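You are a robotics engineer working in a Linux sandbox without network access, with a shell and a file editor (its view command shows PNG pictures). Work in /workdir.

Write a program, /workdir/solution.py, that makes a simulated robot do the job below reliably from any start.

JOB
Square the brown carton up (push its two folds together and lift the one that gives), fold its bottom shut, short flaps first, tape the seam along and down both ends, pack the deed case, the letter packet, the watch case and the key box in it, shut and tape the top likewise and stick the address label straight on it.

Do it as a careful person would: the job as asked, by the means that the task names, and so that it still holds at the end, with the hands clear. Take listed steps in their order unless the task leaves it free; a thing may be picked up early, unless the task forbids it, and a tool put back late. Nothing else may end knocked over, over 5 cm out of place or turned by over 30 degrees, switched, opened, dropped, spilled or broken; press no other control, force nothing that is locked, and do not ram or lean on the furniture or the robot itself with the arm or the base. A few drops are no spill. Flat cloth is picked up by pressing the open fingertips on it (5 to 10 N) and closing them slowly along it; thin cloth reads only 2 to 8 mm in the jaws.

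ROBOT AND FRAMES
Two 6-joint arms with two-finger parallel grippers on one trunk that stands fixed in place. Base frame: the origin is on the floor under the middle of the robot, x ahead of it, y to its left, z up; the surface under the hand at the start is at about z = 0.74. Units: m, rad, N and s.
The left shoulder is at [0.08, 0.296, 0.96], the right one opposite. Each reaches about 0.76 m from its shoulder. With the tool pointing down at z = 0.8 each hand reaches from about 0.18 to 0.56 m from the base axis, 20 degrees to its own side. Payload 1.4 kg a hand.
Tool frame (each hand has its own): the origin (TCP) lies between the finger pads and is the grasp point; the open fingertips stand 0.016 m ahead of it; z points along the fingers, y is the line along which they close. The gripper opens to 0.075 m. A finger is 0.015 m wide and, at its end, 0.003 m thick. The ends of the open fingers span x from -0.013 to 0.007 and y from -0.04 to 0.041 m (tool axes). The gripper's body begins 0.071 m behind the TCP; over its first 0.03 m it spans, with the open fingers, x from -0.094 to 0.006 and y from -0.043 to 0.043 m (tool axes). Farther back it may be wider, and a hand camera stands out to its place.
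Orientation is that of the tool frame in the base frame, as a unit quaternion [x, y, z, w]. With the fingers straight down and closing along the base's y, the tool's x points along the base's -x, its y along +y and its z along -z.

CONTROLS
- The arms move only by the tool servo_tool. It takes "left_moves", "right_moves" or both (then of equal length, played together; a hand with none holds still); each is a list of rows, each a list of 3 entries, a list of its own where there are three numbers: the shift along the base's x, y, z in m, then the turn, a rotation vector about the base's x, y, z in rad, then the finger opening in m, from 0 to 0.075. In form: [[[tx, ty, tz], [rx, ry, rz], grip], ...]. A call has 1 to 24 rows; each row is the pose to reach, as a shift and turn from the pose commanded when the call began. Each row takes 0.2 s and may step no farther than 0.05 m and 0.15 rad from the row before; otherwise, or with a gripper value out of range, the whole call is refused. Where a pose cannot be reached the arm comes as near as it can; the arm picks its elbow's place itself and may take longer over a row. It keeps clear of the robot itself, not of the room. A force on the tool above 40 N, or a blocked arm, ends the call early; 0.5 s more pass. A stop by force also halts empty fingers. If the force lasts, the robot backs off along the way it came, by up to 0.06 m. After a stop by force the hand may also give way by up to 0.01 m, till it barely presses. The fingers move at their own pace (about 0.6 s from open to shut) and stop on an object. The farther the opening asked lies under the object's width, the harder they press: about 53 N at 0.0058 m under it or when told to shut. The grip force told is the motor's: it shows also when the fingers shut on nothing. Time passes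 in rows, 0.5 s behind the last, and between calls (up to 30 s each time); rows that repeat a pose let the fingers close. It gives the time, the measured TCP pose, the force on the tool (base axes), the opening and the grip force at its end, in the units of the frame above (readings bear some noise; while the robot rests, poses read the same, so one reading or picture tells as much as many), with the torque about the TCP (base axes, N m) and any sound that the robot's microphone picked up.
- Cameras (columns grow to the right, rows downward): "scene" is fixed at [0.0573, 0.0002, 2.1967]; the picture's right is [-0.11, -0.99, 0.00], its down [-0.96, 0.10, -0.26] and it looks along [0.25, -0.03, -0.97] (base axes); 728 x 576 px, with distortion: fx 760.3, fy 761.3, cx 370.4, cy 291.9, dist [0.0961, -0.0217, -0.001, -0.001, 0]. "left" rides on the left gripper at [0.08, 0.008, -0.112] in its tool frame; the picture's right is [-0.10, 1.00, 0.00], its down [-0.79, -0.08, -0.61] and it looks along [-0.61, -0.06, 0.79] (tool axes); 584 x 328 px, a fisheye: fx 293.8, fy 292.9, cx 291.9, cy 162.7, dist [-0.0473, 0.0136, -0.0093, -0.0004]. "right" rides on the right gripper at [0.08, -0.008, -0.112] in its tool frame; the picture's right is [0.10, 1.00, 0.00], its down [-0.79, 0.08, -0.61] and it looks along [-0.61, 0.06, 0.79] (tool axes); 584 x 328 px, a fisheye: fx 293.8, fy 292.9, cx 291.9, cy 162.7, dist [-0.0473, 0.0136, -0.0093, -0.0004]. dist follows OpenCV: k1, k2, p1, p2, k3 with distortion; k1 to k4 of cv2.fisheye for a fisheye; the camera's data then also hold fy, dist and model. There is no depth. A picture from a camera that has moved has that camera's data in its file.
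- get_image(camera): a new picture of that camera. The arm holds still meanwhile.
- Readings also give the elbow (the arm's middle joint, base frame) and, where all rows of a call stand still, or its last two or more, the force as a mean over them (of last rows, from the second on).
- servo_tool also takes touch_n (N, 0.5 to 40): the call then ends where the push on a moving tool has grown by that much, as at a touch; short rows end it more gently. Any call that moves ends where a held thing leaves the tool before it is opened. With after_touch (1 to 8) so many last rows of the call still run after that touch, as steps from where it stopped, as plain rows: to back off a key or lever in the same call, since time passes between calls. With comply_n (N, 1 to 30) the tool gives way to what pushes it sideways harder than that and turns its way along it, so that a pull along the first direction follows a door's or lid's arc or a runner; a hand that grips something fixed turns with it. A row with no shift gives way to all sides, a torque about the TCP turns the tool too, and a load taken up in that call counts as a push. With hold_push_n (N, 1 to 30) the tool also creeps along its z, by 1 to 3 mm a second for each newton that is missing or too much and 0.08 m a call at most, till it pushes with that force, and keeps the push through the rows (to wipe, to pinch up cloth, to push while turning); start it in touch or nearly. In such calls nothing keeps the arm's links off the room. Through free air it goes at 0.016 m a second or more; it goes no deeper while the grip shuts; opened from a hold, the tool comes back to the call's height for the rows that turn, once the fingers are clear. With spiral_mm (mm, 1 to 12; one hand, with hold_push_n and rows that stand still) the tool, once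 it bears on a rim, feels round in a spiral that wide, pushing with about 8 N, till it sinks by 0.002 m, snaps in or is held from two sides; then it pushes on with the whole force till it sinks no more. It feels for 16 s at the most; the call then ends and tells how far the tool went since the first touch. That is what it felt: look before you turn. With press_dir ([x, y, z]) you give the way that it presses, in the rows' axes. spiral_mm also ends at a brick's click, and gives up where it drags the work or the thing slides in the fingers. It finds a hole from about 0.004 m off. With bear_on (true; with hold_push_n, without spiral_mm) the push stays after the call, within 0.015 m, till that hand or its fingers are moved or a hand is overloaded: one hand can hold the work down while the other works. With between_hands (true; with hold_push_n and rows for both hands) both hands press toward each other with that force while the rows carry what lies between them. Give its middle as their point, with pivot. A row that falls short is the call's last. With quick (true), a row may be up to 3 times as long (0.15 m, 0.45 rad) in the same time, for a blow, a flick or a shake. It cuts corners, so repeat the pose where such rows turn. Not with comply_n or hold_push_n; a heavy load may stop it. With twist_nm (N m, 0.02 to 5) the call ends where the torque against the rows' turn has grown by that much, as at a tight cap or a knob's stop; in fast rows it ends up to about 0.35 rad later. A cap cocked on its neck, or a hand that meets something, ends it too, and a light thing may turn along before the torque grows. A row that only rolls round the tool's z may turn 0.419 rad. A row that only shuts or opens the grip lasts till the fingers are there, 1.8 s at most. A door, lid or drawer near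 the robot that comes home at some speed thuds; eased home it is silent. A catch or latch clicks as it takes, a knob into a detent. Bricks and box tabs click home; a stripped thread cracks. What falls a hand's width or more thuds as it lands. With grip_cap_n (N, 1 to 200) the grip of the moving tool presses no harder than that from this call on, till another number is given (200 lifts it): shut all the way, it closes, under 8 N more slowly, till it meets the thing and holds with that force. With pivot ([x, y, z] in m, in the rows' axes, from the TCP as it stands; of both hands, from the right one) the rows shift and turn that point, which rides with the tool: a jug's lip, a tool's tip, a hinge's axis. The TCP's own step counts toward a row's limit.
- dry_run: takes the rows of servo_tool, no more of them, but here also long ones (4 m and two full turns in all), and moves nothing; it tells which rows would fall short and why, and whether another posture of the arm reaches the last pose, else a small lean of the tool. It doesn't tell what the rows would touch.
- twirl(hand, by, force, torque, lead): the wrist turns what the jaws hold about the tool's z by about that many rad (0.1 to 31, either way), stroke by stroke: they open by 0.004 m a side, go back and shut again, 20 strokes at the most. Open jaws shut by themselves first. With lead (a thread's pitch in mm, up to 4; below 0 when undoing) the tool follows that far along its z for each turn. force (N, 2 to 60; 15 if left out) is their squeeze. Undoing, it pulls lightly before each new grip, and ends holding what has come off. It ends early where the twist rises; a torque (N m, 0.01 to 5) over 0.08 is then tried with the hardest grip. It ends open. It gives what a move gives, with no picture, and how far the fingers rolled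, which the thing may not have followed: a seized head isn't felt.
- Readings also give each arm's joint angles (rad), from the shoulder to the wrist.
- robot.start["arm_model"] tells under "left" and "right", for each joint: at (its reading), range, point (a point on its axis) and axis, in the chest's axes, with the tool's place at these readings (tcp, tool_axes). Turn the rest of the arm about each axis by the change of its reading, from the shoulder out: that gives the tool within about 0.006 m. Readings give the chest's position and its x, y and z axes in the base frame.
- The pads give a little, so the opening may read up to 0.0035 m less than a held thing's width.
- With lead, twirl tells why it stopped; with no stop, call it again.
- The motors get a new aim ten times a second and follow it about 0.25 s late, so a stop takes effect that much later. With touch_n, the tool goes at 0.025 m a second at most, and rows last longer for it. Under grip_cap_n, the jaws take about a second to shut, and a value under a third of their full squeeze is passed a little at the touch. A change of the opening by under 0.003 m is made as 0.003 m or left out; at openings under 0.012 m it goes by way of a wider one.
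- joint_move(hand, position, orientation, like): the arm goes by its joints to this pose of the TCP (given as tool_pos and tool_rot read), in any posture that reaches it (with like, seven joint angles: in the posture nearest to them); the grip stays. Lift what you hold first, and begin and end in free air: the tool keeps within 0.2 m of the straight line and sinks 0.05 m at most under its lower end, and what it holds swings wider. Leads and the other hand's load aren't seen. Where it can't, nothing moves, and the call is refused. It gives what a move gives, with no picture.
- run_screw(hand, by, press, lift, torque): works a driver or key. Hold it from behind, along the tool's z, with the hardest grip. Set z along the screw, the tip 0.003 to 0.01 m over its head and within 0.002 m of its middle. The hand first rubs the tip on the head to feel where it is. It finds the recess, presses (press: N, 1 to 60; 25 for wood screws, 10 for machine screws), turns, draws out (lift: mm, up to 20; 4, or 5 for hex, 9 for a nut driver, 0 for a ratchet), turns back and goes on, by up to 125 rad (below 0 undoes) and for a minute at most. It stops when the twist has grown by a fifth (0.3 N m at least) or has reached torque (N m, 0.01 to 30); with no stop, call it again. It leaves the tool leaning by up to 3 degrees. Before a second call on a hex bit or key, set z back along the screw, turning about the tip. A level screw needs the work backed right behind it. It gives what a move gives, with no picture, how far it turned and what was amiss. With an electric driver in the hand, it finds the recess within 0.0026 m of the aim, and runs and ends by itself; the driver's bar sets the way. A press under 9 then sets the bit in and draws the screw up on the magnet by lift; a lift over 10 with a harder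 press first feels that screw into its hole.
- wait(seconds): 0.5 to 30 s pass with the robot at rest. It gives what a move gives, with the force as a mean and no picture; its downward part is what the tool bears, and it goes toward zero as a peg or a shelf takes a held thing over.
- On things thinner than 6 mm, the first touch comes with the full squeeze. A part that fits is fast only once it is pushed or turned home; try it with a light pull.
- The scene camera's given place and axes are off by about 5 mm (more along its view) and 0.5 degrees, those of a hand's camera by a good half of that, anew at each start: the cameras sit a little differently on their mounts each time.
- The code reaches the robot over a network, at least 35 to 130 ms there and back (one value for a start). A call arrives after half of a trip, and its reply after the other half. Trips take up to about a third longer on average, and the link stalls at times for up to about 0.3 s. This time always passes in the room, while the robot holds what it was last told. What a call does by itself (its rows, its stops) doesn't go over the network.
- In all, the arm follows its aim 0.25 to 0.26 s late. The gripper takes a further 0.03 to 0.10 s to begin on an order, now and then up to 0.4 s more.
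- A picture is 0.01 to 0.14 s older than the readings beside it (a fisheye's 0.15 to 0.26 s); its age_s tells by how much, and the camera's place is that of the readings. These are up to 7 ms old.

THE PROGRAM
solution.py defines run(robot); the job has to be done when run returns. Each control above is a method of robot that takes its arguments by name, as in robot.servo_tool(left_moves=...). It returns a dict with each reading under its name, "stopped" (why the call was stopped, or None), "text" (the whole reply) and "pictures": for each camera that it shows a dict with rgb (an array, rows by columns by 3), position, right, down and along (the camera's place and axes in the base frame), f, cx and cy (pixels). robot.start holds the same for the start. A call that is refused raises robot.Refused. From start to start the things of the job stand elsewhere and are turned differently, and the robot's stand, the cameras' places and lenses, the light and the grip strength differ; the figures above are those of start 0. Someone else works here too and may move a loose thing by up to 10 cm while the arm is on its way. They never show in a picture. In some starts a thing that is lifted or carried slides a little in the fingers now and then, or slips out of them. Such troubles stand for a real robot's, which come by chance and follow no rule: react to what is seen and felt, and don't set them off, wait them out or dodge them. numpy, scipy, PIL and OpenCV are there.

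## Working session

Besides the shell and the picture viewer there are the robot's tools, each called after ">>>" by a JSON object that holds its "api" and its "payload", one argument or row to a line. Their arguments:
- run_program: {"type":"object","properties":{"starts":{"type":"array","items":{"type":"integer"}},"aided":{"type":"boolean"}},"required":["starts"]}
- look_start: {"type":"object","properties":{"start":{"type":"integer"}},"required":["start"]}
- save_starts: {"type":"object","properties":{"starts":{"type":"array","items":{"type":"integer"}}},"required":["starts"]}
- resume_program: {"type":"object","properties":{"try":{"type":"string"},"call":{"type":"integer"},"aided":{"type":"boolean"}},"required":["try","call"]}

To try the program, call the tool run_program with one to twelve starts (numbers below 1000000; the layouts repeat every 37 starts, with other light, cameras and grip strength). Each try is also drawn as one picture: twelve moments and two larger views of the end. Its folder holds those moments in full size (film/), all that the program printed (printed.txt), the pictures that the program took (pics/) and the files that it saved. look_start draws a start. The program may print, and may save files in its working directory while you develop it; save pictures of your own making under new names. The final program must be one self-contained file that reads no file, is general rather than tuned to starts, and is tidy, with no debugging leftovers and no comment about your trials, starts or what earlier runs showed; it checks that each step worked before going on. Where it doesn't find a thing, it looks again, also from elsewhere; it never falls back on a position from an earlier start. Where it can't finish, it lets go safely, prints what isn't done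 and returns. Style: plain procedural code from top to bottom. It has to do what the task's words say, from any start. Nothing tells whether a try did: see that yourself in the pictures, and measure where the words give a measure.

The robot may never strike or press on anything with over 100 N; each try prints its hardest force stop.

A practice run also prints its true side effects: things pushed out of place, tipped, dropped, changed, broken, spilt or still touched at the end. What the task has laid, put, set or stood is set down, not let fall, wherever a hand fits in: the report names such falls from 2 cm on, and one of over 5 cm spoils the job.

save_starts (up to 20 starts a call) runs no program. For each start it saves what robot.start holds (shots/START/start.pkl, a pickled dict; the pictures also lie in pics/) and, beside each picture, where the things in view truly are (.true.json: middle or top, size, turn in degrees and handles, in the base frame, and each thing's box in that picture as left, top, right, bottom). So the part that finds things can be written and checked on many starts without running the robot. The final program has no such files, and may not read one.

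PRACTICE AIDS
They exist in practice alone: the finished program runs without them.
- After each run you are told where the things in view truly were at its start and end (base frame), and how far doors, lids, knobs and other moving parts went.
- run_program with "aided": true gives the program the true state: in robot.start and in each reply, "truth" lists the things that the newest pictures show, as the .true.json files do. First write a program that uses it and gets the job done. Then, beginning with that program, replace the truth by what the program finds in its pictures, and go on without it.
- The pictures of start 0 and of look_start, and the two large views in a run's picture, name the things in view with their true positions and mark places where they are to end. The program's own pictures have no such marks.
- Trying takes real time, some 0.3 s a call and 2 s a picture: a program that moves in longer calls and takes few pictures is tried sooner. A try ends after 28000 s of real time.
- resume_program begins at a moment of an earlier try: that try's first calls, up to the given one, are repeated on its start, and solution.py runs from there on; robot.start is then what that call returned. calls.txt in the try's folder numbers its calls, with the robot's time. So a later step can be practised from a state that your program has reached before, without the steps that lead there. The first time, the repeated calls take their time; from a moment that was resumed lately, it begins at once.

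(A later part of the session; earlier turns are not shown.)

```bash
cd /workdir && python3 dev/at.py 159_start167 625 670 4 0.6 && grep -n "" runs/159_start167/log.txt | awk -F'[ :]' '{print}' | tail -80 | cut -c1-220
```

```text
110 110
414_scene 629 | 415_scene 629 | 420_left 636 | 425_left 643 | 428_scene 646 | 435_scene 659 | 437_scene 664 | 68:  roll (-0.148, -0.052) err 3 2 4 true x  [-0.1, 0.2, -4.5] False
69:  roll (-0.135, -0.052) err 6 -1 6 true x  [0.8, -6.3, -4.2] True
70:  roll (-0.135, -0.014) err 4 -0 4 true x  [0.4, -6.5, -6.7] True
71:  grip (array([ 0.201, -0.033, -0.   , -0.   ]), np.float64(0.9558823529411765), 1428)
72:  roll (-0.103, 0.012) err -6 -2 -4 true x  [0.3, -0.3, 5.8] True
73:  roll (-0.012, 0.012) err 1 -2 0 true x  [0.2, -1.7, 5.4] True
74:  roll (0.105, 0.012) err 0 3 2 true x  [-0.1, -1.5, 5.0] True
75:   NOTE t425 heard: snap
76:  carton t439 90 [0.408 0.003 3.173] 0.99 [  0.491   0.739   6.252 200.   ] true ([0.414, -0.003, 0.916], 92.0)
77:  share right tape 1.00
78:  share scene tape 1.00
79:# turn_over t445
80:  carton t445 90 [0.408 0.003 3.171] 1.00 [  0.5     0.745   6.347 200.   ] true ([0.414, -0.003, 0.916], 92.0) lb 90 rb 99 fb 90 bb 90 bt 1
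81:  carton t445 90 [0.408 0.003 3.171] 0.99 [  0.501   0.746   6.363 200.   ] true ([0.414, -0.003, 0.916], 92.0) lb 90 rb 99 fb 90 bb 90 bt 1
82:  share right tape 1.00
83:  carton t452 90 [0.408 0.003 3.171] 0.99 [  0.496   0.729   6.3   200.   ] true ([0.414, -0.003, 0.916], 92.0) lb 90 rb 99 fb 90 bb 90
84:  carton t462 90 [ 0.399 -0.    -0.003] 0.98 [  0.719   0.885   8.647 200.   ] true ([0.45, -0.005, 0.823], 90.0) lb 90 fb 90 bb 90
85:  carton t462 90 [ 0.399 -0.    -0.004] 0.99 [  0.719   0.88    8.654 200.   ] true ([0.45, -0.005, 0.823], 90.0) lb 90 fb 90 bb 90
86:  share right tape 1.00
87:  carton t468 90 [ 0.399  0.    -0.005] 0.99 [  0.69    0.911   8.704 200.   ] true ([0.45, -0.005, 0.823], 90.0) lb 90 fb 90 bb 90
88:  carton t477 90 [ 0.396  0.003 -0.013] 0.98 [  0.703   0.962   8.961 200.   ] true ([0.403, -0.003, 0.748], 89.0) lb 90 rb 95
89:  carton t477 90 [ 0.396  0.003 -0.013] 0.98 [  0.704   1.005   9.104 200.   ] true ([0.403, -0.003, 0.748], 89.0) lb 90 rb 95
90:  share right tape 1.00
91:# pack t480
92:  find deed case scene None  err False
93:  find deed case scene [ 0.483 -0.441 -1.194] 0.73 err (array([-6.,  4.]), -1)
94:  find deed case scene [ 0.483 -0.441 -1.197] 0.74 err (array([-6.,  4.]), -2)
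95:  take deed case r [ 0.483 -0.441 -1.197] [ 0.    0.2  -0.06  0.    0.  ] room 0.018 
96:  find deed case right None  err False
97:  find deed case scene None  err False
98:  !! t491 pack_one the deed case is gone pack_one:1980 put_aside:1961 take_good:1837 expect:959
99:  find deed case scene [ 0.478 -0.442 -1.195] 1.00 err (array([-11.,   3.]), -1)
100:  find deed case scene [ 0.483 -0.442 -1.199] 0.74 err (array([-6.,  3.]), -2)
101:  find deed case scene [ 0.483 -0.442 -1.199] 0.74 err (array([-6.,  3.]), -2)
102:  take deed case r [ 0.483 -0.442 -1.199] [ 0.    0.2  -0.06  0.    0.  ] room 0.018 
103:  find deed case right None  err False
104:  find deed case scene None  err False
105:   ends [(379, 0), (115, 0)] True
106:  aside deed case [ 0.483 -0.442 -1.199] [ 0.515 -0.4   -1.199]
107:  find deed case scene None  err False
108:  find deed case scene [ 0.517 -0.398 -1.242] 0.93 err (array([-8.,  3.]), -1)
109:  carton t523 90 [ 0.396  0.002 -0.006] 1.00 [  0.753   0.798   9.136 200.   ] true ([0.403, -0.003, 0.748], 89.0)
110:  take deed case r [ 0.517 -0.398 -1.242] [ 0.     0.2   -0.007  0.     0.   ] room 0.019 
111:  find deed case right [ 0.515 -0.405 -1.216] 0.92 err (array([-10.,  -4.]), 0)
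112:   ends [(671, 0), (175, 25)] True
113:  carton t542 90 [ 0.396  0.003 -0.014] 0.97 [  0.714   0.97    9.018 200.   ] true ([0.403, -0.003, 0.748], 89.0) lb 90 fb 90 bb 90
114:  find letter packet scene [0.301 0.482 1.912] 0.95 err (array([-7.,  1.]), 0)
115:  carton t555 90 [ 0.395  0.003 -0.011] 0.98 [  0.555   0.785   7.153 200.   ] true ([0.403, -0.003, 0.748], 89.0) fb 90 bb 90
116:  take letter packet l [0.301 0.482 1.912] [0.    0.2   0.016 0.    0.   ] room 0.019 
117:  find letter packet left [0.299 0.49  1.91 ] 0.67 err (array([-9.,  9.]), -1)
118:   ends [(598, 0), (262, 0)] True
119:  carton t580 90 [ 0.396  0.003 -0.013] 0.98 [  0.719   0.937   9.093 200.   ] true ([0.403, -0.003, 0.748], 89.0) rb 90 bb 90
120:  find watch case scene [0.418 0.538 1.374] 1.00 err (array([-7.,  0.]), 0)
121:  carton t593 90 [ 0.395  0.003 -0.014] 0.97 [  0.579   0.873   7.151 200.   ] true ([0.402, -0.003, 0.748], 89.0) lb 90 bb 90
122:  take watch case l [0.418 0.538 1.374] [0.    0.2   0.021 0.    0.   ] room 0.019 
123:  find watch case left [0.418 0.549 1.368] 0.87 err (array([-7., 11.]), -1)
124:   ends [(521, 0), (332, 0)] True
125:  carton t617 90 [ 0.395  0.002 -0.003] 0.99 [  0.748   0.913   8.817 200.   ] true ([0.402, -0.003, 0.748], 89.0) rb 90 bb 90
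126:  find key box scene [0.422 0.348 1.337] 0.95 err (array([-7.,  0.]), 0)
127:  carton t629 90 [ 0.395  0.003 -0.014] 0.97 [  0.577   0.863   7.135 200.   ] true None lb 90 rb 90 bb 90
128:  take key box l [0.422 0.348 1.337] [3.142 0.2   0.021 0.2   0.2  ] room 0.007 
129:  find key box left [0.423 0.35  1.362] 0.63 err (array([-6.,  2.]), 1)
130:   ends [(340, 0), (514, 0)] True
131:  carton t646 90 [ 0.395  0.002 -0.008] 1.00 [  0.718   0.845   9.121 200.   ] true None lb 90 rb 90 bb 90
132:# top t659
133:  carton t659 None [ 0.395  0.003 -0.014] 0.77 [  0.758   6.556  10.211 200.   ] true None lb 90 bb 90 rt 28
134:  carton t664 90 [ 0.398 -0.178 -0.069] 0.99 [  0.524   0.974   7.349 200.   ] true None lb 90
135:  carton t670 90 [ 0.399 -0.18  -0.07 ] 0.92 [  0.558   1.442   7.522 200.   ] true None lb 90 rt 28
136:  !! t673 <lambda> a flap is not between the fingers <lambda>:1433 bring_square:1407 take_short_flaps:1402 pinch:1393
137:  carton t681 90 [ 0.402 -0.172 -0.097] 0.88 [  0.624   0.805   7.48  200.   ] true None lb 90 bb 90 rt 28
138:  carton t683 90 [ 0.403 -0.174 -0.102] 0.86 [  0.573   1.452   7.601 200.   ] true None lb 90 bb 90 rt 28
139:  !! t686 <lambda> a flap is not between the fingers <lambda>:1433 bring_square:1407 take_short_flaps:1402 pinch:1393
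140:  carton t694 90 [ 0.406 -0.168 -0.126] 0.93 [  0.627   0.81    7.483 200.   ] true None lb 90 bb 90 rt 28
141:  carton t696 90 [ 0.406 -0.169 -0.131] 0.95 [  0.592   1.486   7.876 200.   ] true None lb 90 bb 90 rt 28
142:  !! t698 <lambda> a flap is not between the fingers <lambda>:1433 bring_square:1407 take_short_flaps:1402 pinch:1393
143:  carton t706 90 [ 0.41  -0.162 -0.151] 0.93 [  0.689   0.84    8.711 200.   ] true None lb 90 bb 90 rt 28
144:  carton t708 90 [ 0.41  -0.163 -0.156] 0.95 [  0.595   1.42    7.914 200.   ] true None lb 90 bb 90 rt 28
145:  !! t711 <lambda> a flap is not between the fingers <lambda>:1433 bring_square:1407 take_short_flaps:1402 pinch:1393
146:FAILED t711 Trouble('a flap is not between the fingers') body:5 steps:243 shut_top:1433 bring_square:1407 take_short_flaps:1402 pinch:1393
147:end C [0.34, -0.149, 0.792] yaw 79.0 tilt 90 | babo 90 | lebo 90 | lewa 88 | rito 28
```

```bash
cd /workdir && cat dev/src/h_goods.py
```

```text
# ---------------------------------------------------------------- handling the goods
# A grip is (turned about, tilt along the thing, shift along it, twist, lean across it).
# The thing turns and leans to suit the jaws as they shut.

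# Where the goods go: how far from the seam, how far to the left at least (the right short flap swings deep
# into the carton), and how high over the table.
BERTHS = {"deed case": (0.036, 0.029, 0.008), "letter packet": (-0.03, -0.006, 0.008),
          "watch case": (-0.03, -0.001, 0.032), "key box": (0.036, -0.001, 0.044)}
# Tilts and rolls of the tool at which the fingertips find hold on a thing's top; the later ones reach farther.
DRAWING_POSTURES = [*itertools.product((0.2, 0.45, 0.6, 0.67), (0, 1.3, -1.3, 1.9, -1.9)),
                    (0.85, 1.9), (0.85, -1.9), (1.0, 1.57), (1.0, -1.57)]


def on_good(name, spot, grip, above=0.0):
    """The tool's pose on one of the goods."""
    turn, tilt, shift, twist, lean = grip
    point = placed((size_of(name)[2] - 0.017 + 0.012 * abs(lean) + above) * Z, spot) + yawed(spot[2] + turn) @ X * shift
    return tip_pose(point, yawed(spot[2] + turn + twist) @ rot(lean * X) @ rot(-tilt * Y) @ DOWN)


def plain(grip, lean=0.0):
    return (*grip[:3], 0.0, lean)


def opening_for(name, grip):
    return min(OPEN, size_of(name)[1] + 0.02 + 0.03 * abs(grip[3]) + 0.02 * abs(grip[4]))


def balls_of(name, spot):
    """Centres and radii of balls that fill a loose thing at a spot."""
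    if name == "gun":
        return placed(GUN_BALLS[:, :3], spot), GUN_BALLS[:, 3]
    length, width, height = size_of(name)
    thin = min(width, height)
    points = [(x * (length - thin), y * (width - thin), thin / 2) for x in np.linspace(-0.5, 0.5, 4) for y in (-0.5, 0.5)]
    return placed(np.array(points), spot), np.full(8, thin / 2)


def carry_good(hand, name, grip):
    """Tells the arm what it holds."""
    pose, (centres, radii) = on_good(name, np.zeros(3), plain(grip)), balls_of(name, np.zeros(3))
    ARM[hand]["held balls"] = np.column_stack([(centres - pose[0]) @ pose[1], radii])
    ARM[hand]["good"] = name, THINGS.pop(name)["spot"], grip


def packing_poses(hand, name, carton, grip):
    """From beside the open carton over its flaps and down to a good's place in it."""
    s, turn, (across, _, floor) = SIDE[hand], wrap(carton[2], np.pi), BERTHS[name]

    def at(x, y, above, lean):
        place = placed(np.array([x, y + s * (grip[2] - 0.022), 0]), [*carton[:2], turn])
        return on_good(name, [*place[:2], turn - s * np.pi / 2 - grip[0]], plain(grip, s * lean), above)

    lean, beside = 0.12 * np.sign(across), s * (0.2 + size_of(name)[0] / 2)
    return [at(0, beside + s * 0.04, 0.1, 0), at(0, beside, 0.205, 0.3), at(0, -0.006, 0.205, 0.3), at(across / 3, -0.006, 0.13, 0.1),
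            at(across, -0.003, floor + 0.04, lean), at(across, 0, floor + 0.003, lean)]


def picking_poses(name, spot, grip):
    """From where the hand's camera sees one of the goods whole, down to the grip."""
    place, axes, _ = pose = on_good(name, spot, grip)
    return [shifted(pose, axes @ [0.03, 0, -0.08] + 0.025 * Z), shifted(pose, 0.03 * (Z - axes @ Z)), pose]


def gripped_as_meant(hand, name, grip):
    """Whether the hand's camera sees no bare table where the ends of the gripped good should be."""
    (length, _, height), meant, tool, view = size_of(name), on_good(name, np.zeros(3), plain(grip)), true_pose(hand), look(hand)
    ends = (placed(both_ends([(length / 2 - 0.016, 0, height)]), np.zeros(3)) - meant[0]) @ meant[1]
    patches = [mask_of(view, "table")[near(view, view["rays"], tool[0] + tool[1] @ end, 0.005)] for end in ends]
    STATE["fit"] = [(len(patch), int(patch.sum())) for patch in patches]
    return all(2 * patch.sum() <= len(patch) for patch in patches)


def take_good(hand, name, grip):
    park([other_hand(hand)])
    set_opening([hand], OPEN)
    travel({hand: picking_poses(name, spot_of(name), grip)[0]})
    expect(hand, name)
    poses, width = picking_poses(name, spot_of(name), grip), size_of(name)[1]
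    move({hand: poses[1:2]}, 0.02, jaws={hand: opening_for(name, grip)})
    move({hand: poses[2:]}, 0.015)
    set_opening([hand], 0, grip_cap_n=20)
    if opening_of(hand) > width + 0.003:
        pause(1.5)
    if abs(opening_of(hand) - width) > 0.005 or not gripped_as_meant(hand, name, grip):
        raise Trouble("the %s is not rightly between the fingers" % name)
    carry_good(hand, name, grip)
    move({hand: poses[1:2]}, 0.02)


def put_good(hand, name, poses, play_in_jaws=0.01):
    """Takes one of the goods down through some poses, lets go and comes back up."""
    move({hand: poses[:-1]}, 0.015)
    move({hand: poses[-1:]}, 0.008)
    set_opening([hand], min(OPEN, size_of(name)[1] + play_in_jaws), grip_cap_n=200)
    carry_nothing(hand)
    move({hand: poses[::-1]}, 0.015)


def put_on_table(hand, name, spot, grip):
    poses = [shifted(pose, 0.001 * Z) for pose in picking_poses(name, spot, grip)[1:]]
    travel({hand: poses[0]}, 0.7)
    put_good(hand, name, poses, 0.012 + 0.05 * abs(grip[4]))
    note(name, spot, standing(size_of(name)))


def lay_goods_down():
    """Puts goods that are in the hands back where they were taken from."""
    for hand in HANDS:
        if ARM[hand]["good"]:
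            put_on_table(hand, *ARM[hand]["good"])


def picking_room(name, spot, hand, grip):
    """How well a grip suits: the room that it leaves, less something for being askew."""
    poses = picking_poses(name, spot, grip)
    if joints_for(hand, shifted(poses[-1], 0.015 * yawed(heading_of(hand, spot)) @ X)) is None:
        return -1.0
    free = room(hand, poses, opening_for(name, grip), [name])
    return min(0.02, free) - np.abs(grip) @ [0, 0.003, 0.02, 0.015, 0.012]


def packing_choice(name, spot, skews=(0, 0.2, -0.2)):
    """The room, the hand and the grip of the best way from a spot into the carton."""
    choices = [(hand, (turn, 0.2, s * max(0, BERTHS[name][1] + 0.022 * s), twist, lean))
               for hand, s in SIDE.items() for turn, twist, lean in itertools.product((0, np.pi), skews, skews)]
    return max((picking_room(name, spot, *choice), *choice) for choice in choices)


def clearance(name, spot, boxes):
    return min(box_gap(*balls_of(name, spot), box) for box in boxes)


def boxes_but(*names):
    return [box for name, thing in THINGS.items() if name not in names for box in thing["boxes"]]


def behind_carton(spot):
    return spot[0] > 0.4 + 0.6 * abs(spot[1])


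def free_spots(name):
    """Spots, nearest first, where one of the goods would be out of the way; first those in reach for packing."""
    start, boxes = spot_of(name), boxes_but(name) + STATE["kept free"] + gun_areas(STATE["gun's stand"])
    spots = np.array(list(itertools.product(np.arange(0.24, 0.68, 0.025), np.arange(-0.75, 0.76, 0.025),
                                            start[2] + np.arange(-4, 5) * np.pi / 8)))
    spots = sorted(spots[within_table(spots) > 0.04], key=lambda spot: apart(spot, start))
    for (gap, in_reach), spot in itertools.product(((0.03, True), (0.016, True), (0.016, False)), spots):
        if within_table(balls_of(name, spot)[0]).min() > 0.015 and clearance(name, spot, boxes) > gap:
            if packing_choice(name, spot, [0])[0] > gap / 2 if in_reach else not behind_carton(spot):
                yield spot


def lies_flat(name):
    return size_of(name)[2] == GOODS[name][0][2]


def draw_near(name, free=HANDS):
    """Draws a loose thing toward the nearer arm, and turns one of the goods to point that way. Tells whether there was a way."""
    spot, body = spot_of(name), THINGS[name]["body"]
    hand, point = free[-1 if spot[1] < 0 else 0], np.r_[body.mean(0)[:2], body[:, 2].max()]
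    heading = heading_of(hand, spot)
    off = wrap(spot[2] - heading, np.pi) * (name in GOODS)

    def gain(end):
        return (spot - end) @ yawed(heading) @ X + 0.07 * abs(end[2] - spot[2]) + min(0.15, within_table(end))

    strokes = itertools.product((0.1, 0.06, 0.03, 0.015), (1, 0.7, 0.4, 0), (0, 0.5, -0.5, 1, -1))
    ends = [spot - length * yawed(heading + aside) @ X - share * off * Z for length, share, aside in strokes]
    for end in sorted(ends, key=gain, reverse=True):
        if within_table(end) < 0.045 or clearance(name, end, boxes_but(name)) < 0.012:
            continue
        for tilt, roll in [posture for posture in DRAWING_POSTURES if end[2] == spot[2] or not posture[1]]:
            way = dragging(hand, spot, end, point, tilt, roll)
            if room(hand, way, 0.015, [name]) > 0.005:
                park(set(free) - {hand})
                drag({hand: way}, 0 if roll else 0.015)
                return True
    return False


def best_grips(name):
    """The best ways (room, hand, grip) to take one of the goods where it is."""
    shift = 0.5 * size_of(name)[0] - 0.02
    grips = itertools.product((0, np.pi), (-0.25, 0, 0.2, 0.45, 0.7, 0.85, 1.0), (0, shift, -shift),
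                              (0, 0.2, -0.2, 0.4, -0.4), (0, 0.25, -0.25))
    choices = sorted((picking_room(name, spot_of(name), hand, grip), hand, grip) for grip in grips for hand in HANDS)[::-1]
    return [choice for choice in choices[:20] if choice[0] > choices[0][0] - 0.004]


def put_aside(name, least_room=0.005):
    """Carries one of the goods to a free spot and leaves it lying flat there. Tells whether there was a way."""
    lay_goods_down()
    for strokes in range(4):
        locate(name)
        choices = best_grips(name)
        if choices[0][0] > 0.007 or strokes == 3 or not draw_near(name):
            break
    for end in free_spots(name) if choices[0][0] > least_room else []:
        for (_, hand, grip), lean in itertools.product(choices, [0] if lies_flat(name) else [0.8, -0.8]):
            if picking_room(name, end, hand, plain(grip, lean)) > 0.008 - 0.01 * abs(lean):
                take_good(hand, name, grip)
                put_on_table(hand, name, end, plain(grip, lean))
                STATE["size", name] = GOODS[name][0]
                return True
    return False


def in_carton(name):
    """Whether one of the goods shows through the carton's opening."""
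    return share_of(look("scene"), GOODS[name][1], *top_of(ONE_END_SHUT), (0.075, 0.115)) > 0.004


def pack_one(name):
    lay_goods_down()
    if name not in THINGS:
        park()
        if in_carton(name):
            return
    locate(name)
    if (packing_choice(name, spot_of(name))[0] < 0.005 or not lies_flat(name)) and put_aside(name, -0.012):
        locate(name)
    locate_carton(tube(ONE_END_SHUT))
    freedom, hand, grip = packing_choice(name, spot_of(name))
    if freedom < -0.005 or not lies_flat(name):
        raise Trouble("the %s cannot be taken as it lies" % name)
    take_good(hand, name, grip)
    poses = packing_poses(hand, name, spot_of("carton"), grip)
    travel({hand: poses[0]}, 0.7)
    expect_carton()
    move({hand: poses[1:3]})
    put_good(hand, name, poses[2:])


def pack():
    STATE["kept free"] = []
    for name in BERTHS:
        persist(pack_one, name, tries=7)
```

View /workdir/v/a.png

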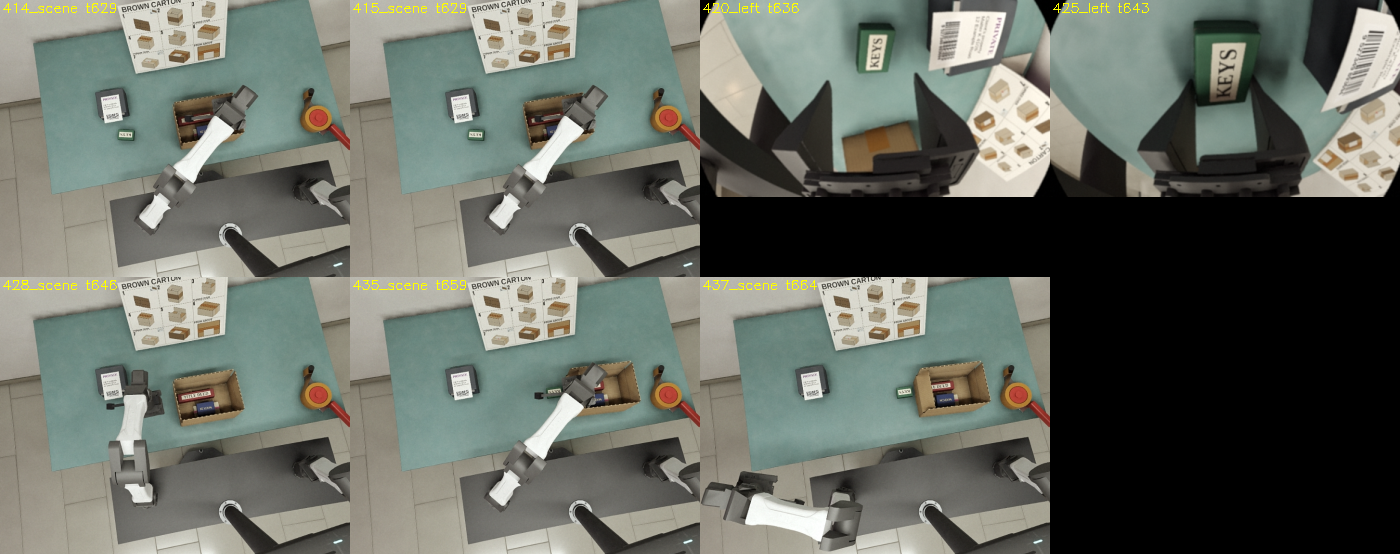

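```bash
cd /workdir && awk '$1+0>=424 && $1+0<=437' runs/159_start167/calls.txt | cut -c1-400; sed -n 147,170p runs/159_start167/log.txt | cut -c1-300
```

```text
424 687.7 s wait
425 688.9 s servo_tool
426 690.3 s servo_tool
427 691.6 s servo_tool
428 693.5 s servo_tool
429 693.6 s get_image
430 694.6 s servo_tool
431 695.6 s servo_tool
432 695.6 s get_image
433 697.1 s servo_tool
434 698.2 s servo_tool
435 700.5 s wait
436 701.8 s servo_tool
437 703.1 s servo_tool
end C [0.34, -0.149, 0.792] yaw 79.0 tilt 90 | babo 90 | lebo 90 | lewa 88 | rito 28
```

```bash
cd /workdir && cat dev/src/a_core.py dev/src/b_route.py
```

```text
"""Squares up the brown carton, tapes its bottom, packs it, tapes its top and labels it."""
import itertools
import re
from functools import partial

import cv2
import numpy as np
from scipy.spatial.transform import Rotation
from scipy.stats import siegelslopes

HANDS = ("left", "right")
SIDE = {"left": 1, "right": -1}
X, Y, Z = np.eye(3)
DOWN = np.diag([-1.0, 1.0, -1.0])
TABLE = 0.74
OPEN = 0.075
TIP = np.array([-0.003, 0.0, 0.016])

JOINT_LOW = np.array([-2.583, -1.536, 0.35, -1.536, 0.035, -2.059])
JOINT_HIGH = np.array([3.019, 2.059, 3.054, 1.536, 3.107, 2.059])
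STIFFNESS = np.array([290.0, 290.0, 290.0, 12.0, 13.5, 10.0])
MOUNTING_PLATE = (np.array([0.05, 0.0, 0.861]), np.eye(3), np.array([0.121, 0.425, 0.031]))

STATE = {}
ARM = {}
THINGS = {}


class Trouble(Exception):
    """A step did not work."""


class Slip(Trouble):
    """A thing has left the fingers."""


# ---------------------------------------------------------------- geometry

def unit(v):
    v = np.asarray(v, float)
    return v / np.linalg.norm(v, axis=-1, keepdims=True)


def rot(vector):
    return cv2.Rodrigues(np.asarray(vector, float))[0]


def rotvec(matrix):
    return Rotation.from_matrix(matrix).as_rotvec()


def yawed(angle):
    return rot([0, 0, angle])


def wrap(angle, period=2 * np.pi):
    return (angle + period / 2) % period - period / 2


def axes_from(z, x):
    """Axes with this z, and with x as near to the given one as may be."""
    z = unit(z)
    x = unit(x - z * np.dot(x, z))
    return np.column_stack([x, np.cross(z, x), z])


def apart(one, other):
    """How much two spots (x, y, turn) differ, in metres."""
    return np.linalg.norm((one - other) * [1, 1, 0.15])


def box_corners(half):
    return np.array([[i, j, k] for i in (-1, 1) for j in (-1, 1) for k in (-1, 1)]) * half


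def box_gap(centres, radii, box):
    """How far some balls stay from a box (middle, axes, half sizes)."""
    out = np.abs((centres - box[0]) @ box[1]) - box[2]
    return (np.linalg.norm(np.maximum(out, 0), axis=1) + np.minimum(out.max(1), 0) - radii).min()


# ---------------------------------------------------------------- the arms' build

def chain(hand, q):
    """Tool position, tool axes, and a point on and the axis of each joint."""
    s = SIDE[hand]
    axes = np.array([[0, 0, -s], Y, Y, Y, [-s, 0, 0], Y], float)
    links = np.array([[0.06, 0.3 * s, 0.92], [0.02, 0, 0.04], [0, 0, 0.264], [-0.06, 0, 0.245], [0, 0, 0.074],
                      [0, 0, 0]])
    place, turn, points = np.zeros(3), np.eye(3), np.zeros((6, 3))
    for i in range(6):
        place = points[i] = place + turn @ links[i]
        turn = turn @ rot(axes[i] * q[i])
        axes[i] = turn @ axes[i]
    return place + turn @ [0.044, -0.1663 * s, 0], turn @ [[1, 0, 0], [0, 0, -s], [0, s, 0]], points, axes


def joints_for(hand, pose, leeway=0.0):
    """The joint angles that give a tool pose; None where it is too far off."""
    s = SIDE[hand]
    wrist = pose[0] - pose[1] @ [0.044, 0, 0.1663] - [0.06, 0.3 * s, 0.96]
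    swing = np.arctan2(wrist[1], wrist[0])
    local = yawed(-swing) @ pose[1]
    pitch = np.arctan2(local[0, 2], local[2, 2]) % (2 * np.pi)
    out = np.hypot(wrist[0], wrist[1]) - 0.02 - 0.074 * np.sin(pitch)
    up = wrist[2] - 0.074 * np.cos(pitch)
    upper, lower = 0.264, np.hypot(0.06, 0.245)
    cosine = (out ** 2 + up ** 2 - upper ** 2 - lower ** 2) / (2 * upper * lower)
    if abs(cosine) > 1 + leeway:
        return None
    bend = np.arccos(np.clip(cosine, -1, 1))
    shoulder = np.arctan2(out, up) - np.arctan2(lower * np.sin(bend), upper + lower * cosine)
    elbow = bend + np.arctan2(0.06, 0.245)
    return np.array([-s * swing, shoulder, elbow, wrap(pitch - shoulder - elbow),
                     np.arccos(np.clip(-s * local[1, 2], -1, 1)), np.arctan2(-s * local[1, 0], local[1, 1])])


def reach_margin(hand, pose):
    """How many radians the joints stay from their ends."""
    q = joints_for(hand, pose)
    return -1.0 if q is None else min((q - JOINT_LOW).min(), (JOINT_HIGH - q).min())


def heading_of(hand, point):
    """The direction from an arm's foot to a point."""
    return np.arctan2(point[1] - 0.3 * SIDE[hand], point[0] - 0.06)


def hand_balls(opening):
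    """Balls (x, y, z, radius) round fingers, gripper and camera; the first six are the fingers' ends."""
    half = opening / 2
    finger = [(-0.003, half + 0.002, 0.009, 0.007), (-0.008, half + 0.004, -0.008, 0.012),
              (-0.018, half + 0.006, -0.028, 0.018), (-0.012, half + 0.01, -0.055, 0.018),
              (-0.044, half + 0.01, -0.052, 0.02), (-0.076, half + 0.01, -0.058, 0.018),
              (-0.012, 0.025, -0.086, 0.022), (-0.044, 0.025, -0.086, 0.022), (-0.076, 0.025, -0.086, 0.022)]
    balls = [(x, s * y, z, r) for x, y, z, r in finger for s in (-1, 1)]
    balls += [(-0.044, 0, z, 0.034) for z in (-0.115, -0.14, -0.166)]
    return np.array(balls + [(0.04, 0, -0.115, 0.018), (0.085, 0, -0.122, 0.03)])


def arm_balls(hand, pose, opening):
    """Centres and radii of balls round the hand, what it holds, the wrist and the arm."""
    balls = np.vstack([hand_balls(opening), ARM[hand]["held balls"]])
    centres, radii = pose[0] + balls[:, :3] @ pose[1].T, balls[:, 3]
    q = joints_for(hand, pose)
    if q is None:
        return centres, radii
    _, _, points, axes = chain(hand, q)
    motor = points[4] + np.outer([0.03, 0.068], axes[4] * SIDE[hand])
    links = [np.linspace(points[1], points[2], 5)[1:4], np.linspace(points[2], points[3], 6)]
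    return np.vstack([centres, motor, *links]), np.r_[radii, 0.04, 0.04, [0.045] * 3, 0.05, [0.04] * 4, 0.045]


def arms_gap(one, other):
    return (np.linalg.norm(one[0][:, None] - other[0], axis=2) - one[1][:, None] - other[1]).min()


def joint_torques(hand, q, loads):
    """What outer forces (point in the tool's frame, force) do at the joints."""
    place, turn, points, axes = chain(hand, q)
    return sum(((axes * np.cross(place + turn @ at - points, force)).sum(1) for at, force in loads), np.zeros(6))


# ---------------------------------------------------------------- moving
# A pose is (position, axes) or (position, axes, push): where the tool truly is to be, and with
# what force it is to bear on the work there. The soft joints are commanded beyond it to match.

def read_joints(hand):
    return np.array(STATE["reply"][hand + "_joint angles"])[[0, 1, 3, 4, 5, 6]]


def read_pose(hand):
    reply = STATE["reply"]
    return np.array(reply[hand + "_tool_pos"], float), Rotation.from_quat(reply[hand + "_tool_rot"]).as_matrix()


def true_pose(hand):
    place, turn, _, _ = chain(hand, read_joints(hand) + ARM[hand]["offset"])
    return place + ARM[hand]["shift"], turn


def opening_of(hand):
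    return STATE["reply"][hand + "_gripper_width"]


def begin(robot):
    STATE.update({"robot": robot, "reply": robot.start, "table": {}, "gun's lie": "flat",
                  "table edges": np.array([[0.15, -0.85], [1.1, 0.85]])})
    STATE["scene eye"] = np.array(robot.get_image(camera="scene")["pictures"]["scene"]["position"])
    THINGS.clear()
    for hand in HANDS:
        ARM[hand] = {"sent": read_pose(hand), "aim": read_pose(hand), "opening": min(OPEN, opening_of(hand)),
                     "offset": np.zeros(6), "shift": np.zeros(3), "mount": np.zeros(6), "felt": 0.0}
        carry_nothing(hand)


def carry_nothing(hand):
    ARM[hand].update({"good": None, "weight": [], "point": TIP, "held balls": np.zeros((0, 4))})


def command_for(hand, pose):
    arm = ARM[hand]
    q = joints_for(hand, (pose[0] - arm["shift"], pose[1]), 0.15)
    if q is None:
        raise Trouble("a place is out of the %s arm's reach" % hand)
    loads = arm["weight"] + [(arm["point"], -np.asarray(push, float)) for push in pose[2:]]
    q = q - arm["offset"] - joint_torques(hand, q, loads) / STIFFNESS
    return chain(hand, np.clip(q, JOINT_LOW + 0.01, JOINT_HIGH - 0.01))[:2]


def between(a, b, count):
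    """Poses in even steps from a (left out) to b."""
    turn = rotvec(b[1] @ a[1].T)
    pushes = [np.asarray(pose[2], float) if len(pose) > 2 else np.zeros(3) for pose in (a, b)]
    return [(a[0] + (b[0] - a[0]) * t, rot(turn * t) @ a[1], pushes[0] + (pushes[1] - pushes[0]) * t)
            for t in np.arange(1, count + 1) / count]


def steps_between(a, b, step, turn):
    return max(1, int(np.ceil(max(np.linalg.norm(b[0] - a[0]) / step, np.linalg.norm(rotvec(b[1] @ a[1].T)) / turn))))


def send(rows, options):
    """One call of the servo with rows (position, axes, opening). Tells how many of them are done."""
    moves, count = {}, len(next(iter(rows.values())))
    for hand in rows:
        place, axes = ARM[hand]["sent"]
        moves[hand + "_moves"] = [[(row[0] - place).tolist(), rotvec(row[1] @ axes.T).tolist(), float(row[2])] for row in rows[hand]]
    reply = STATE["reply"] = STATE["robot"].servo_tool(**moves, **options)
    STATE["tape heard"] = STATE.get("tape heard") or "heard: rip" in reply["text"]
    short = [hand for hand in rows if re.search(r"%s hand out of reach.*\b%d\b[ :]" % (hand, count), reply["text"])]
    stop = re.search(r"row (\d+) \((left|right)", reply["stopped"] or "")
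    count = int(stop[1]) if stop else count
    for hand in rows:
        ARM[hand].update(sent=rows[hand][count - 1][:2], opening=rows[hand][count - 1][2], aim=true_pose(hand))
    for hand in HANDS if reply["stopped"] else short:
        ARM[hand]["sent"] = read_pose(hand)
    if stop and "left the tool" in reply["stopped"]:
        if ARM[stop[2]]["opening"] < 0.002:
            raise Slip("a thing has slipped out of the %s hand" % stop[2])
        return count - 1
    if reply["stopped"] or short:
        raise Trouble(reply["stopped"] or "the %s arm fell short" % short[0])
    return count


def play(paths, jaws=(), **options):
    """Runs lists of poses, one list a hand, side by side, while the jaws named go evenly to new openings."""
    rows, last = {hand: [] for hand in paths}, {hand: ARM[hand]["sent"] for hand in paths}
    for i in range(max(map(len, paths.values()))):
        ahead = {hand: command_for(hand, path[min(i, len(path) - 1)]) for hand, path in paths.items()}
        count = max(steps_between(last[hand], ahead[hand], 0.048, 0.147) for hand in paths)
        for hand in paths:
            rows[hand] += between(last[hand], ahead[hand], count)
        last = ahead
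    for hand, poses in rows.items():
        openings = np.linspace(ARM[hand]["opening"], dict(jaws).get(hand, ARM[hand]["opening"]), len(poses) + 1)[1:]
        rows[hand] = [(*pose[:2], opening) for pose, opening in zip(poses, openings)]
    while any(rows.values()):
        lead = max(steps_between(ARM[hand]["sent"], rest[0], 0.0481, 0.1471) for hand, rest in rows.items())
        rows = {hand: [(*pose[:2], rest[0][2]) for pose in between(ARM[hand]["sent"], rest[0][:2], lead)] + rest[1:]
                for hand, rest in rows.items()}
        total = max(map(len, rows.values()))
        done = send({hand: rest[:int(np.ceil(total / np.ceil(total / 24)))] for hand, rest in rows.items()}, options)
        rows = {hand: rest[done:] for hand, rest in rows.items()}
    for hand, path in paths.items():
        ARM[hand]["aim"] = path[-1]


def lines(ways, step, turn):
    paths, last = {hand: [] for hand in ways}, {hand: ARM[hand]["aim"] for hand in ways}
    for i in range(max(map(len, ways.values()))):
        ahead = {hand: way[min(i, len(way) - 1)] for hand, way in ways.items()}
        count = max(steps_between(last[hand], ahead[hand], step, turn) for hand in ways)
        for hand in ways:
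            paths[hand] += between(last[hand], ahead[hand], count)
        last = ahead
    return paths


def move(ways, step=0.03, turn=0.12, **options):
    """Goes in straight lines through the given poses, the hands in step."""
    play(lines(ways, step, turn), **options)


def together(poses):
    return {hand: [both[hand] for both in poses] for hand in poses[0]}


def shifted(pose, by, push=(0, 0, 0)):
    return pose[0] + by, pose[1], np.asarray(push, float)


def tip_pose(point, axes, push=(0, 0, 0)):
    """The tool pose that has the fingertips at a point."""
    return point - axes @ TIP, axes, np.asarray(push, float)


def set_opening(hands, opening, **options):
    for hand in hands:
        ARM[hand]["opening"] = opening
    play({hand: [ARM[hand]["aim"]] for hand in hands}, **options)


def pause(seconds=0.5):
    STATE["reply"] = STATE["robot"].wait(seconds=seconds)


# ---------------------------------------------------------------- finding a free way

def other_hand(hand):
    return HANDS[1 - HANDS.index(hand)]


def gaps(hand, pose, beside=None, ignore=(), opening=None):
    """How far the arm stays from the table, the robot, the other arm (its balls) and each known thing."""
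    centres, radii = balls = arm_balls(hand, pose, ARM[hand]["opening"] if opening is None else opening)
    found = [(centres[:, 2] - radii).min() - TABLE, box_gap(centres, radii, MOUNTING_PLATE) - 0.005]
    found += [box_gap(centres, radii, box) for name, thing in THINGS.items() if name not in ignore
              for box in thing["boxes"]]
    return np.array(found + ([arms_gap(balls, beside) - 0.01] if beside else []))


def room(hand, poses, opening, ignore=("carton",)):
    """How freely the arm takes some poses: the least of its gaps and of its joints' margins."""
    least = min(0.12 * reach_margin(hand, pose) for pose in poses)
    if least < 0.005:
        return least - 0.1
    for pose in poses:
        found = gaps(hand, pose, None, ignore, opening)
        least = min(least, found[1:].min(), 3 * found[0] + 0.025)
    return least


def balls_now(hand):
    return arm_balls(hand, ARM[hand]["aim"], ARM[hand]["opening"])


def swing(hand, a, b, pace):
    """Poses along which the joints go evenly from one set of angles to another."""
    coarse = [chain(hand, q)[:2] for q in np.linspace(a, b, 7)]
    count = sum(steps_between(p, r, 0.004 * pace, 0.0135 * pace) for p, r in zip(coarse, coarse[1:]))
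    return [chain(hand, q)[:2] for q in np.linspace(a, b, count // 10 + 2)[1:]]


def detour(hand, way):
    """How far the joints go through some sets of angles; more if a load goes high up or near the table's edge."""
    length, held = np.linalg.norm(np.diff(way, axis=0), axis=1).sum(), ARM[hand]["held balls"]
    for place, axes, _, _ in (chain(hand, q) for q in way if len(held)):
        load = place + axes @ held[:, :3].mean(0)
        length += 15 * max(0, 0.08 - within_table(load)) + 5 * max(0, load[2] - TABLE - 0.2)
    return length


def route(hand, goal, beside, pace):
    """A way that keeps clear of everything, through up to two halts; None if there is none."""
    start = ARM[hand]["aim"]
    first, last = joints_for(hand, start), joints_for(hand, goal)
    if last is None or arms_gap(arm_balls(hand, goal, ARM[hand]["opening"]), beside) < 0.005:
        return None
    needed = np.minimum(np.minimum(gaps(hand, start, beside), gaps(hand, goal, beside)) - 0.003, 0.022)
    random = np.random.default_rng(0)
    ways = [[]]
    for spread in np.linspace(0.15, 0.9, 150):
        shares = np.sort(random.uniform(0, 1, random.integers(1, 3)))
        halts = [first + (last - first) * t + random.normal(0, spread, 6) * [0.6, 0.6, 0.6, 1, 1, 1] - [0, 0.2, 0.1, 0, 0, 0]
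                 for t in shares]
        ways.append([np.clip(q, JOINT_LOW + 0.15, JOINT_HIGH - 0.15) for q in halts])
    for way in sorted(([first, *halts, last] for halts in ways), key=partial(detour, hand)):
        path = [pose for a, b in zip(way, way[1:]) for pose in swing(hand, a, b, pace)]
        if all((gaps(hand, pose, beside) >= needed).all() and reach_margin(hand, pose) > -0.02 for pose in path):
            return path
    return None


def travel(goals, pace=1.0):
    """Takes hands through free air to poses: at once where that is safe, else one after the other."""
    for order in (list(goals), list(goals)[::-1]):
        balls, paths = {hand: balls_now(hand) for hand in HANDS}, {}
        for hand in order:
            paths[hand] = route(hand, goals[hand], balls[other_hand(hand)], pace)
            balls[hand] = arm_balls(hand, goals[hand], ARM[hand]["opening"])
        if all(paths.values()):
            break
    else:
        raise Trouble("there is no free way for the arm")
    at_once = len(paths) == 2 and all(
        arms_gap(*(arm_balls(hand, path[min(i, len(path) - 1)], OPEN) for hand, path in paths.items())) > 0.03
        for i in range(max(map(len, paths.values()))))
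    for group in [paths] if at_once else [{hand: path} for hand, path in paths.items()]:
        play(group)


def hidden_by(hand, pose, points):
    """How many of some points an arm hides from the scene camera."""
    eye, (centres, radii) = STATE["scene eye"], arm_balls(hand, pose, OPEN)
    return (np.linalg.norm(np.cross(unit(points - eye)[:, None], centres - eye), axis=2) < radii).any(1).sum()


def park_pose(hand):
    """The pose beside the robot in which an arm hides least of the table."""
    points = np.array(list(itertools.product((0.25, 0.35, 0.45, 0.55), np.arange(-0.4, 0.41, 0.1), [TABLE])))
    return min((chain(hand, [-1.2, *bends, 1.57, 0])[:2] for bends in ((-0.25, 1.9, 1.2), (1.0, 0.9, 0.3))),
               key=lambda pose: hidden_by(hand, pose, points) // 3)


def park(hands=HANDS):
    travel({hand: park_pose(hand) for hand in hands})


def feel_table(poses):
    """Lowers hands to poses in which the fingertips should just touch the table, and on till they do.
    Notes for each how much higher than thought the table is."""
    heights, depth = {hand: np.inf for hand in poses}, -0.006
    while heights:
        if depth > 0.02:
            raise Trouble("the table is not to be felt")
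        move({hand: [shifted(poses[hand], -depth * Z)] * 2 for hand in heights}, 0.008)
        for hand, before in list(heights.items()):
            place, axes = true_pose(hand)
            heights[hand] = (place + axes @ TIP - poses[hand][0] - poses[hand][1] @ TIP)[2]
            if before - heights[hand] < 0.001:
                ARM[hand]["felt"] += heights.pop(hand)
        depth += 0.004


def withdraw(hands):
    """Takes empty hands off the work, back along their fingers."""
    pause(1.5)
    for hand in hands:
        if len(ARM[hand]["held balls"]) and opening_of(hand) > 0.012:
            continue
        carry_nothing(hand)
        pose = ARM[hand]["aim"] = true_pose(hand)
        set_opening([hand], min(OPEN, opening_of(hand) + 0.02), grip_cap_n=200)
        ends = [shifted(pose, length * unit(0.5 * Z - pose[1] @ Z)) for length in (0.1, 0.06, 0.03)]
        for end in [end for end in ends if reach_margin(hand, end) > 0 and gaps(hand, end)[1] > 0][:1]:
            move({hand: [end]}, 0.015)


def persist(step, *arguments, free=HANDS, tries=4):
    """Runs a step, and after a trouble runs it again from its beginning."""
    for _ in range(tries - 1):
        try:
            return step(*arguments)
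        except Trouble as trouble:
            print("At %.0f s: trying again, because %s." % (STATE["reply"]["time_s"], trouble))
            withdraw(free)
    return step(*arguments)
```

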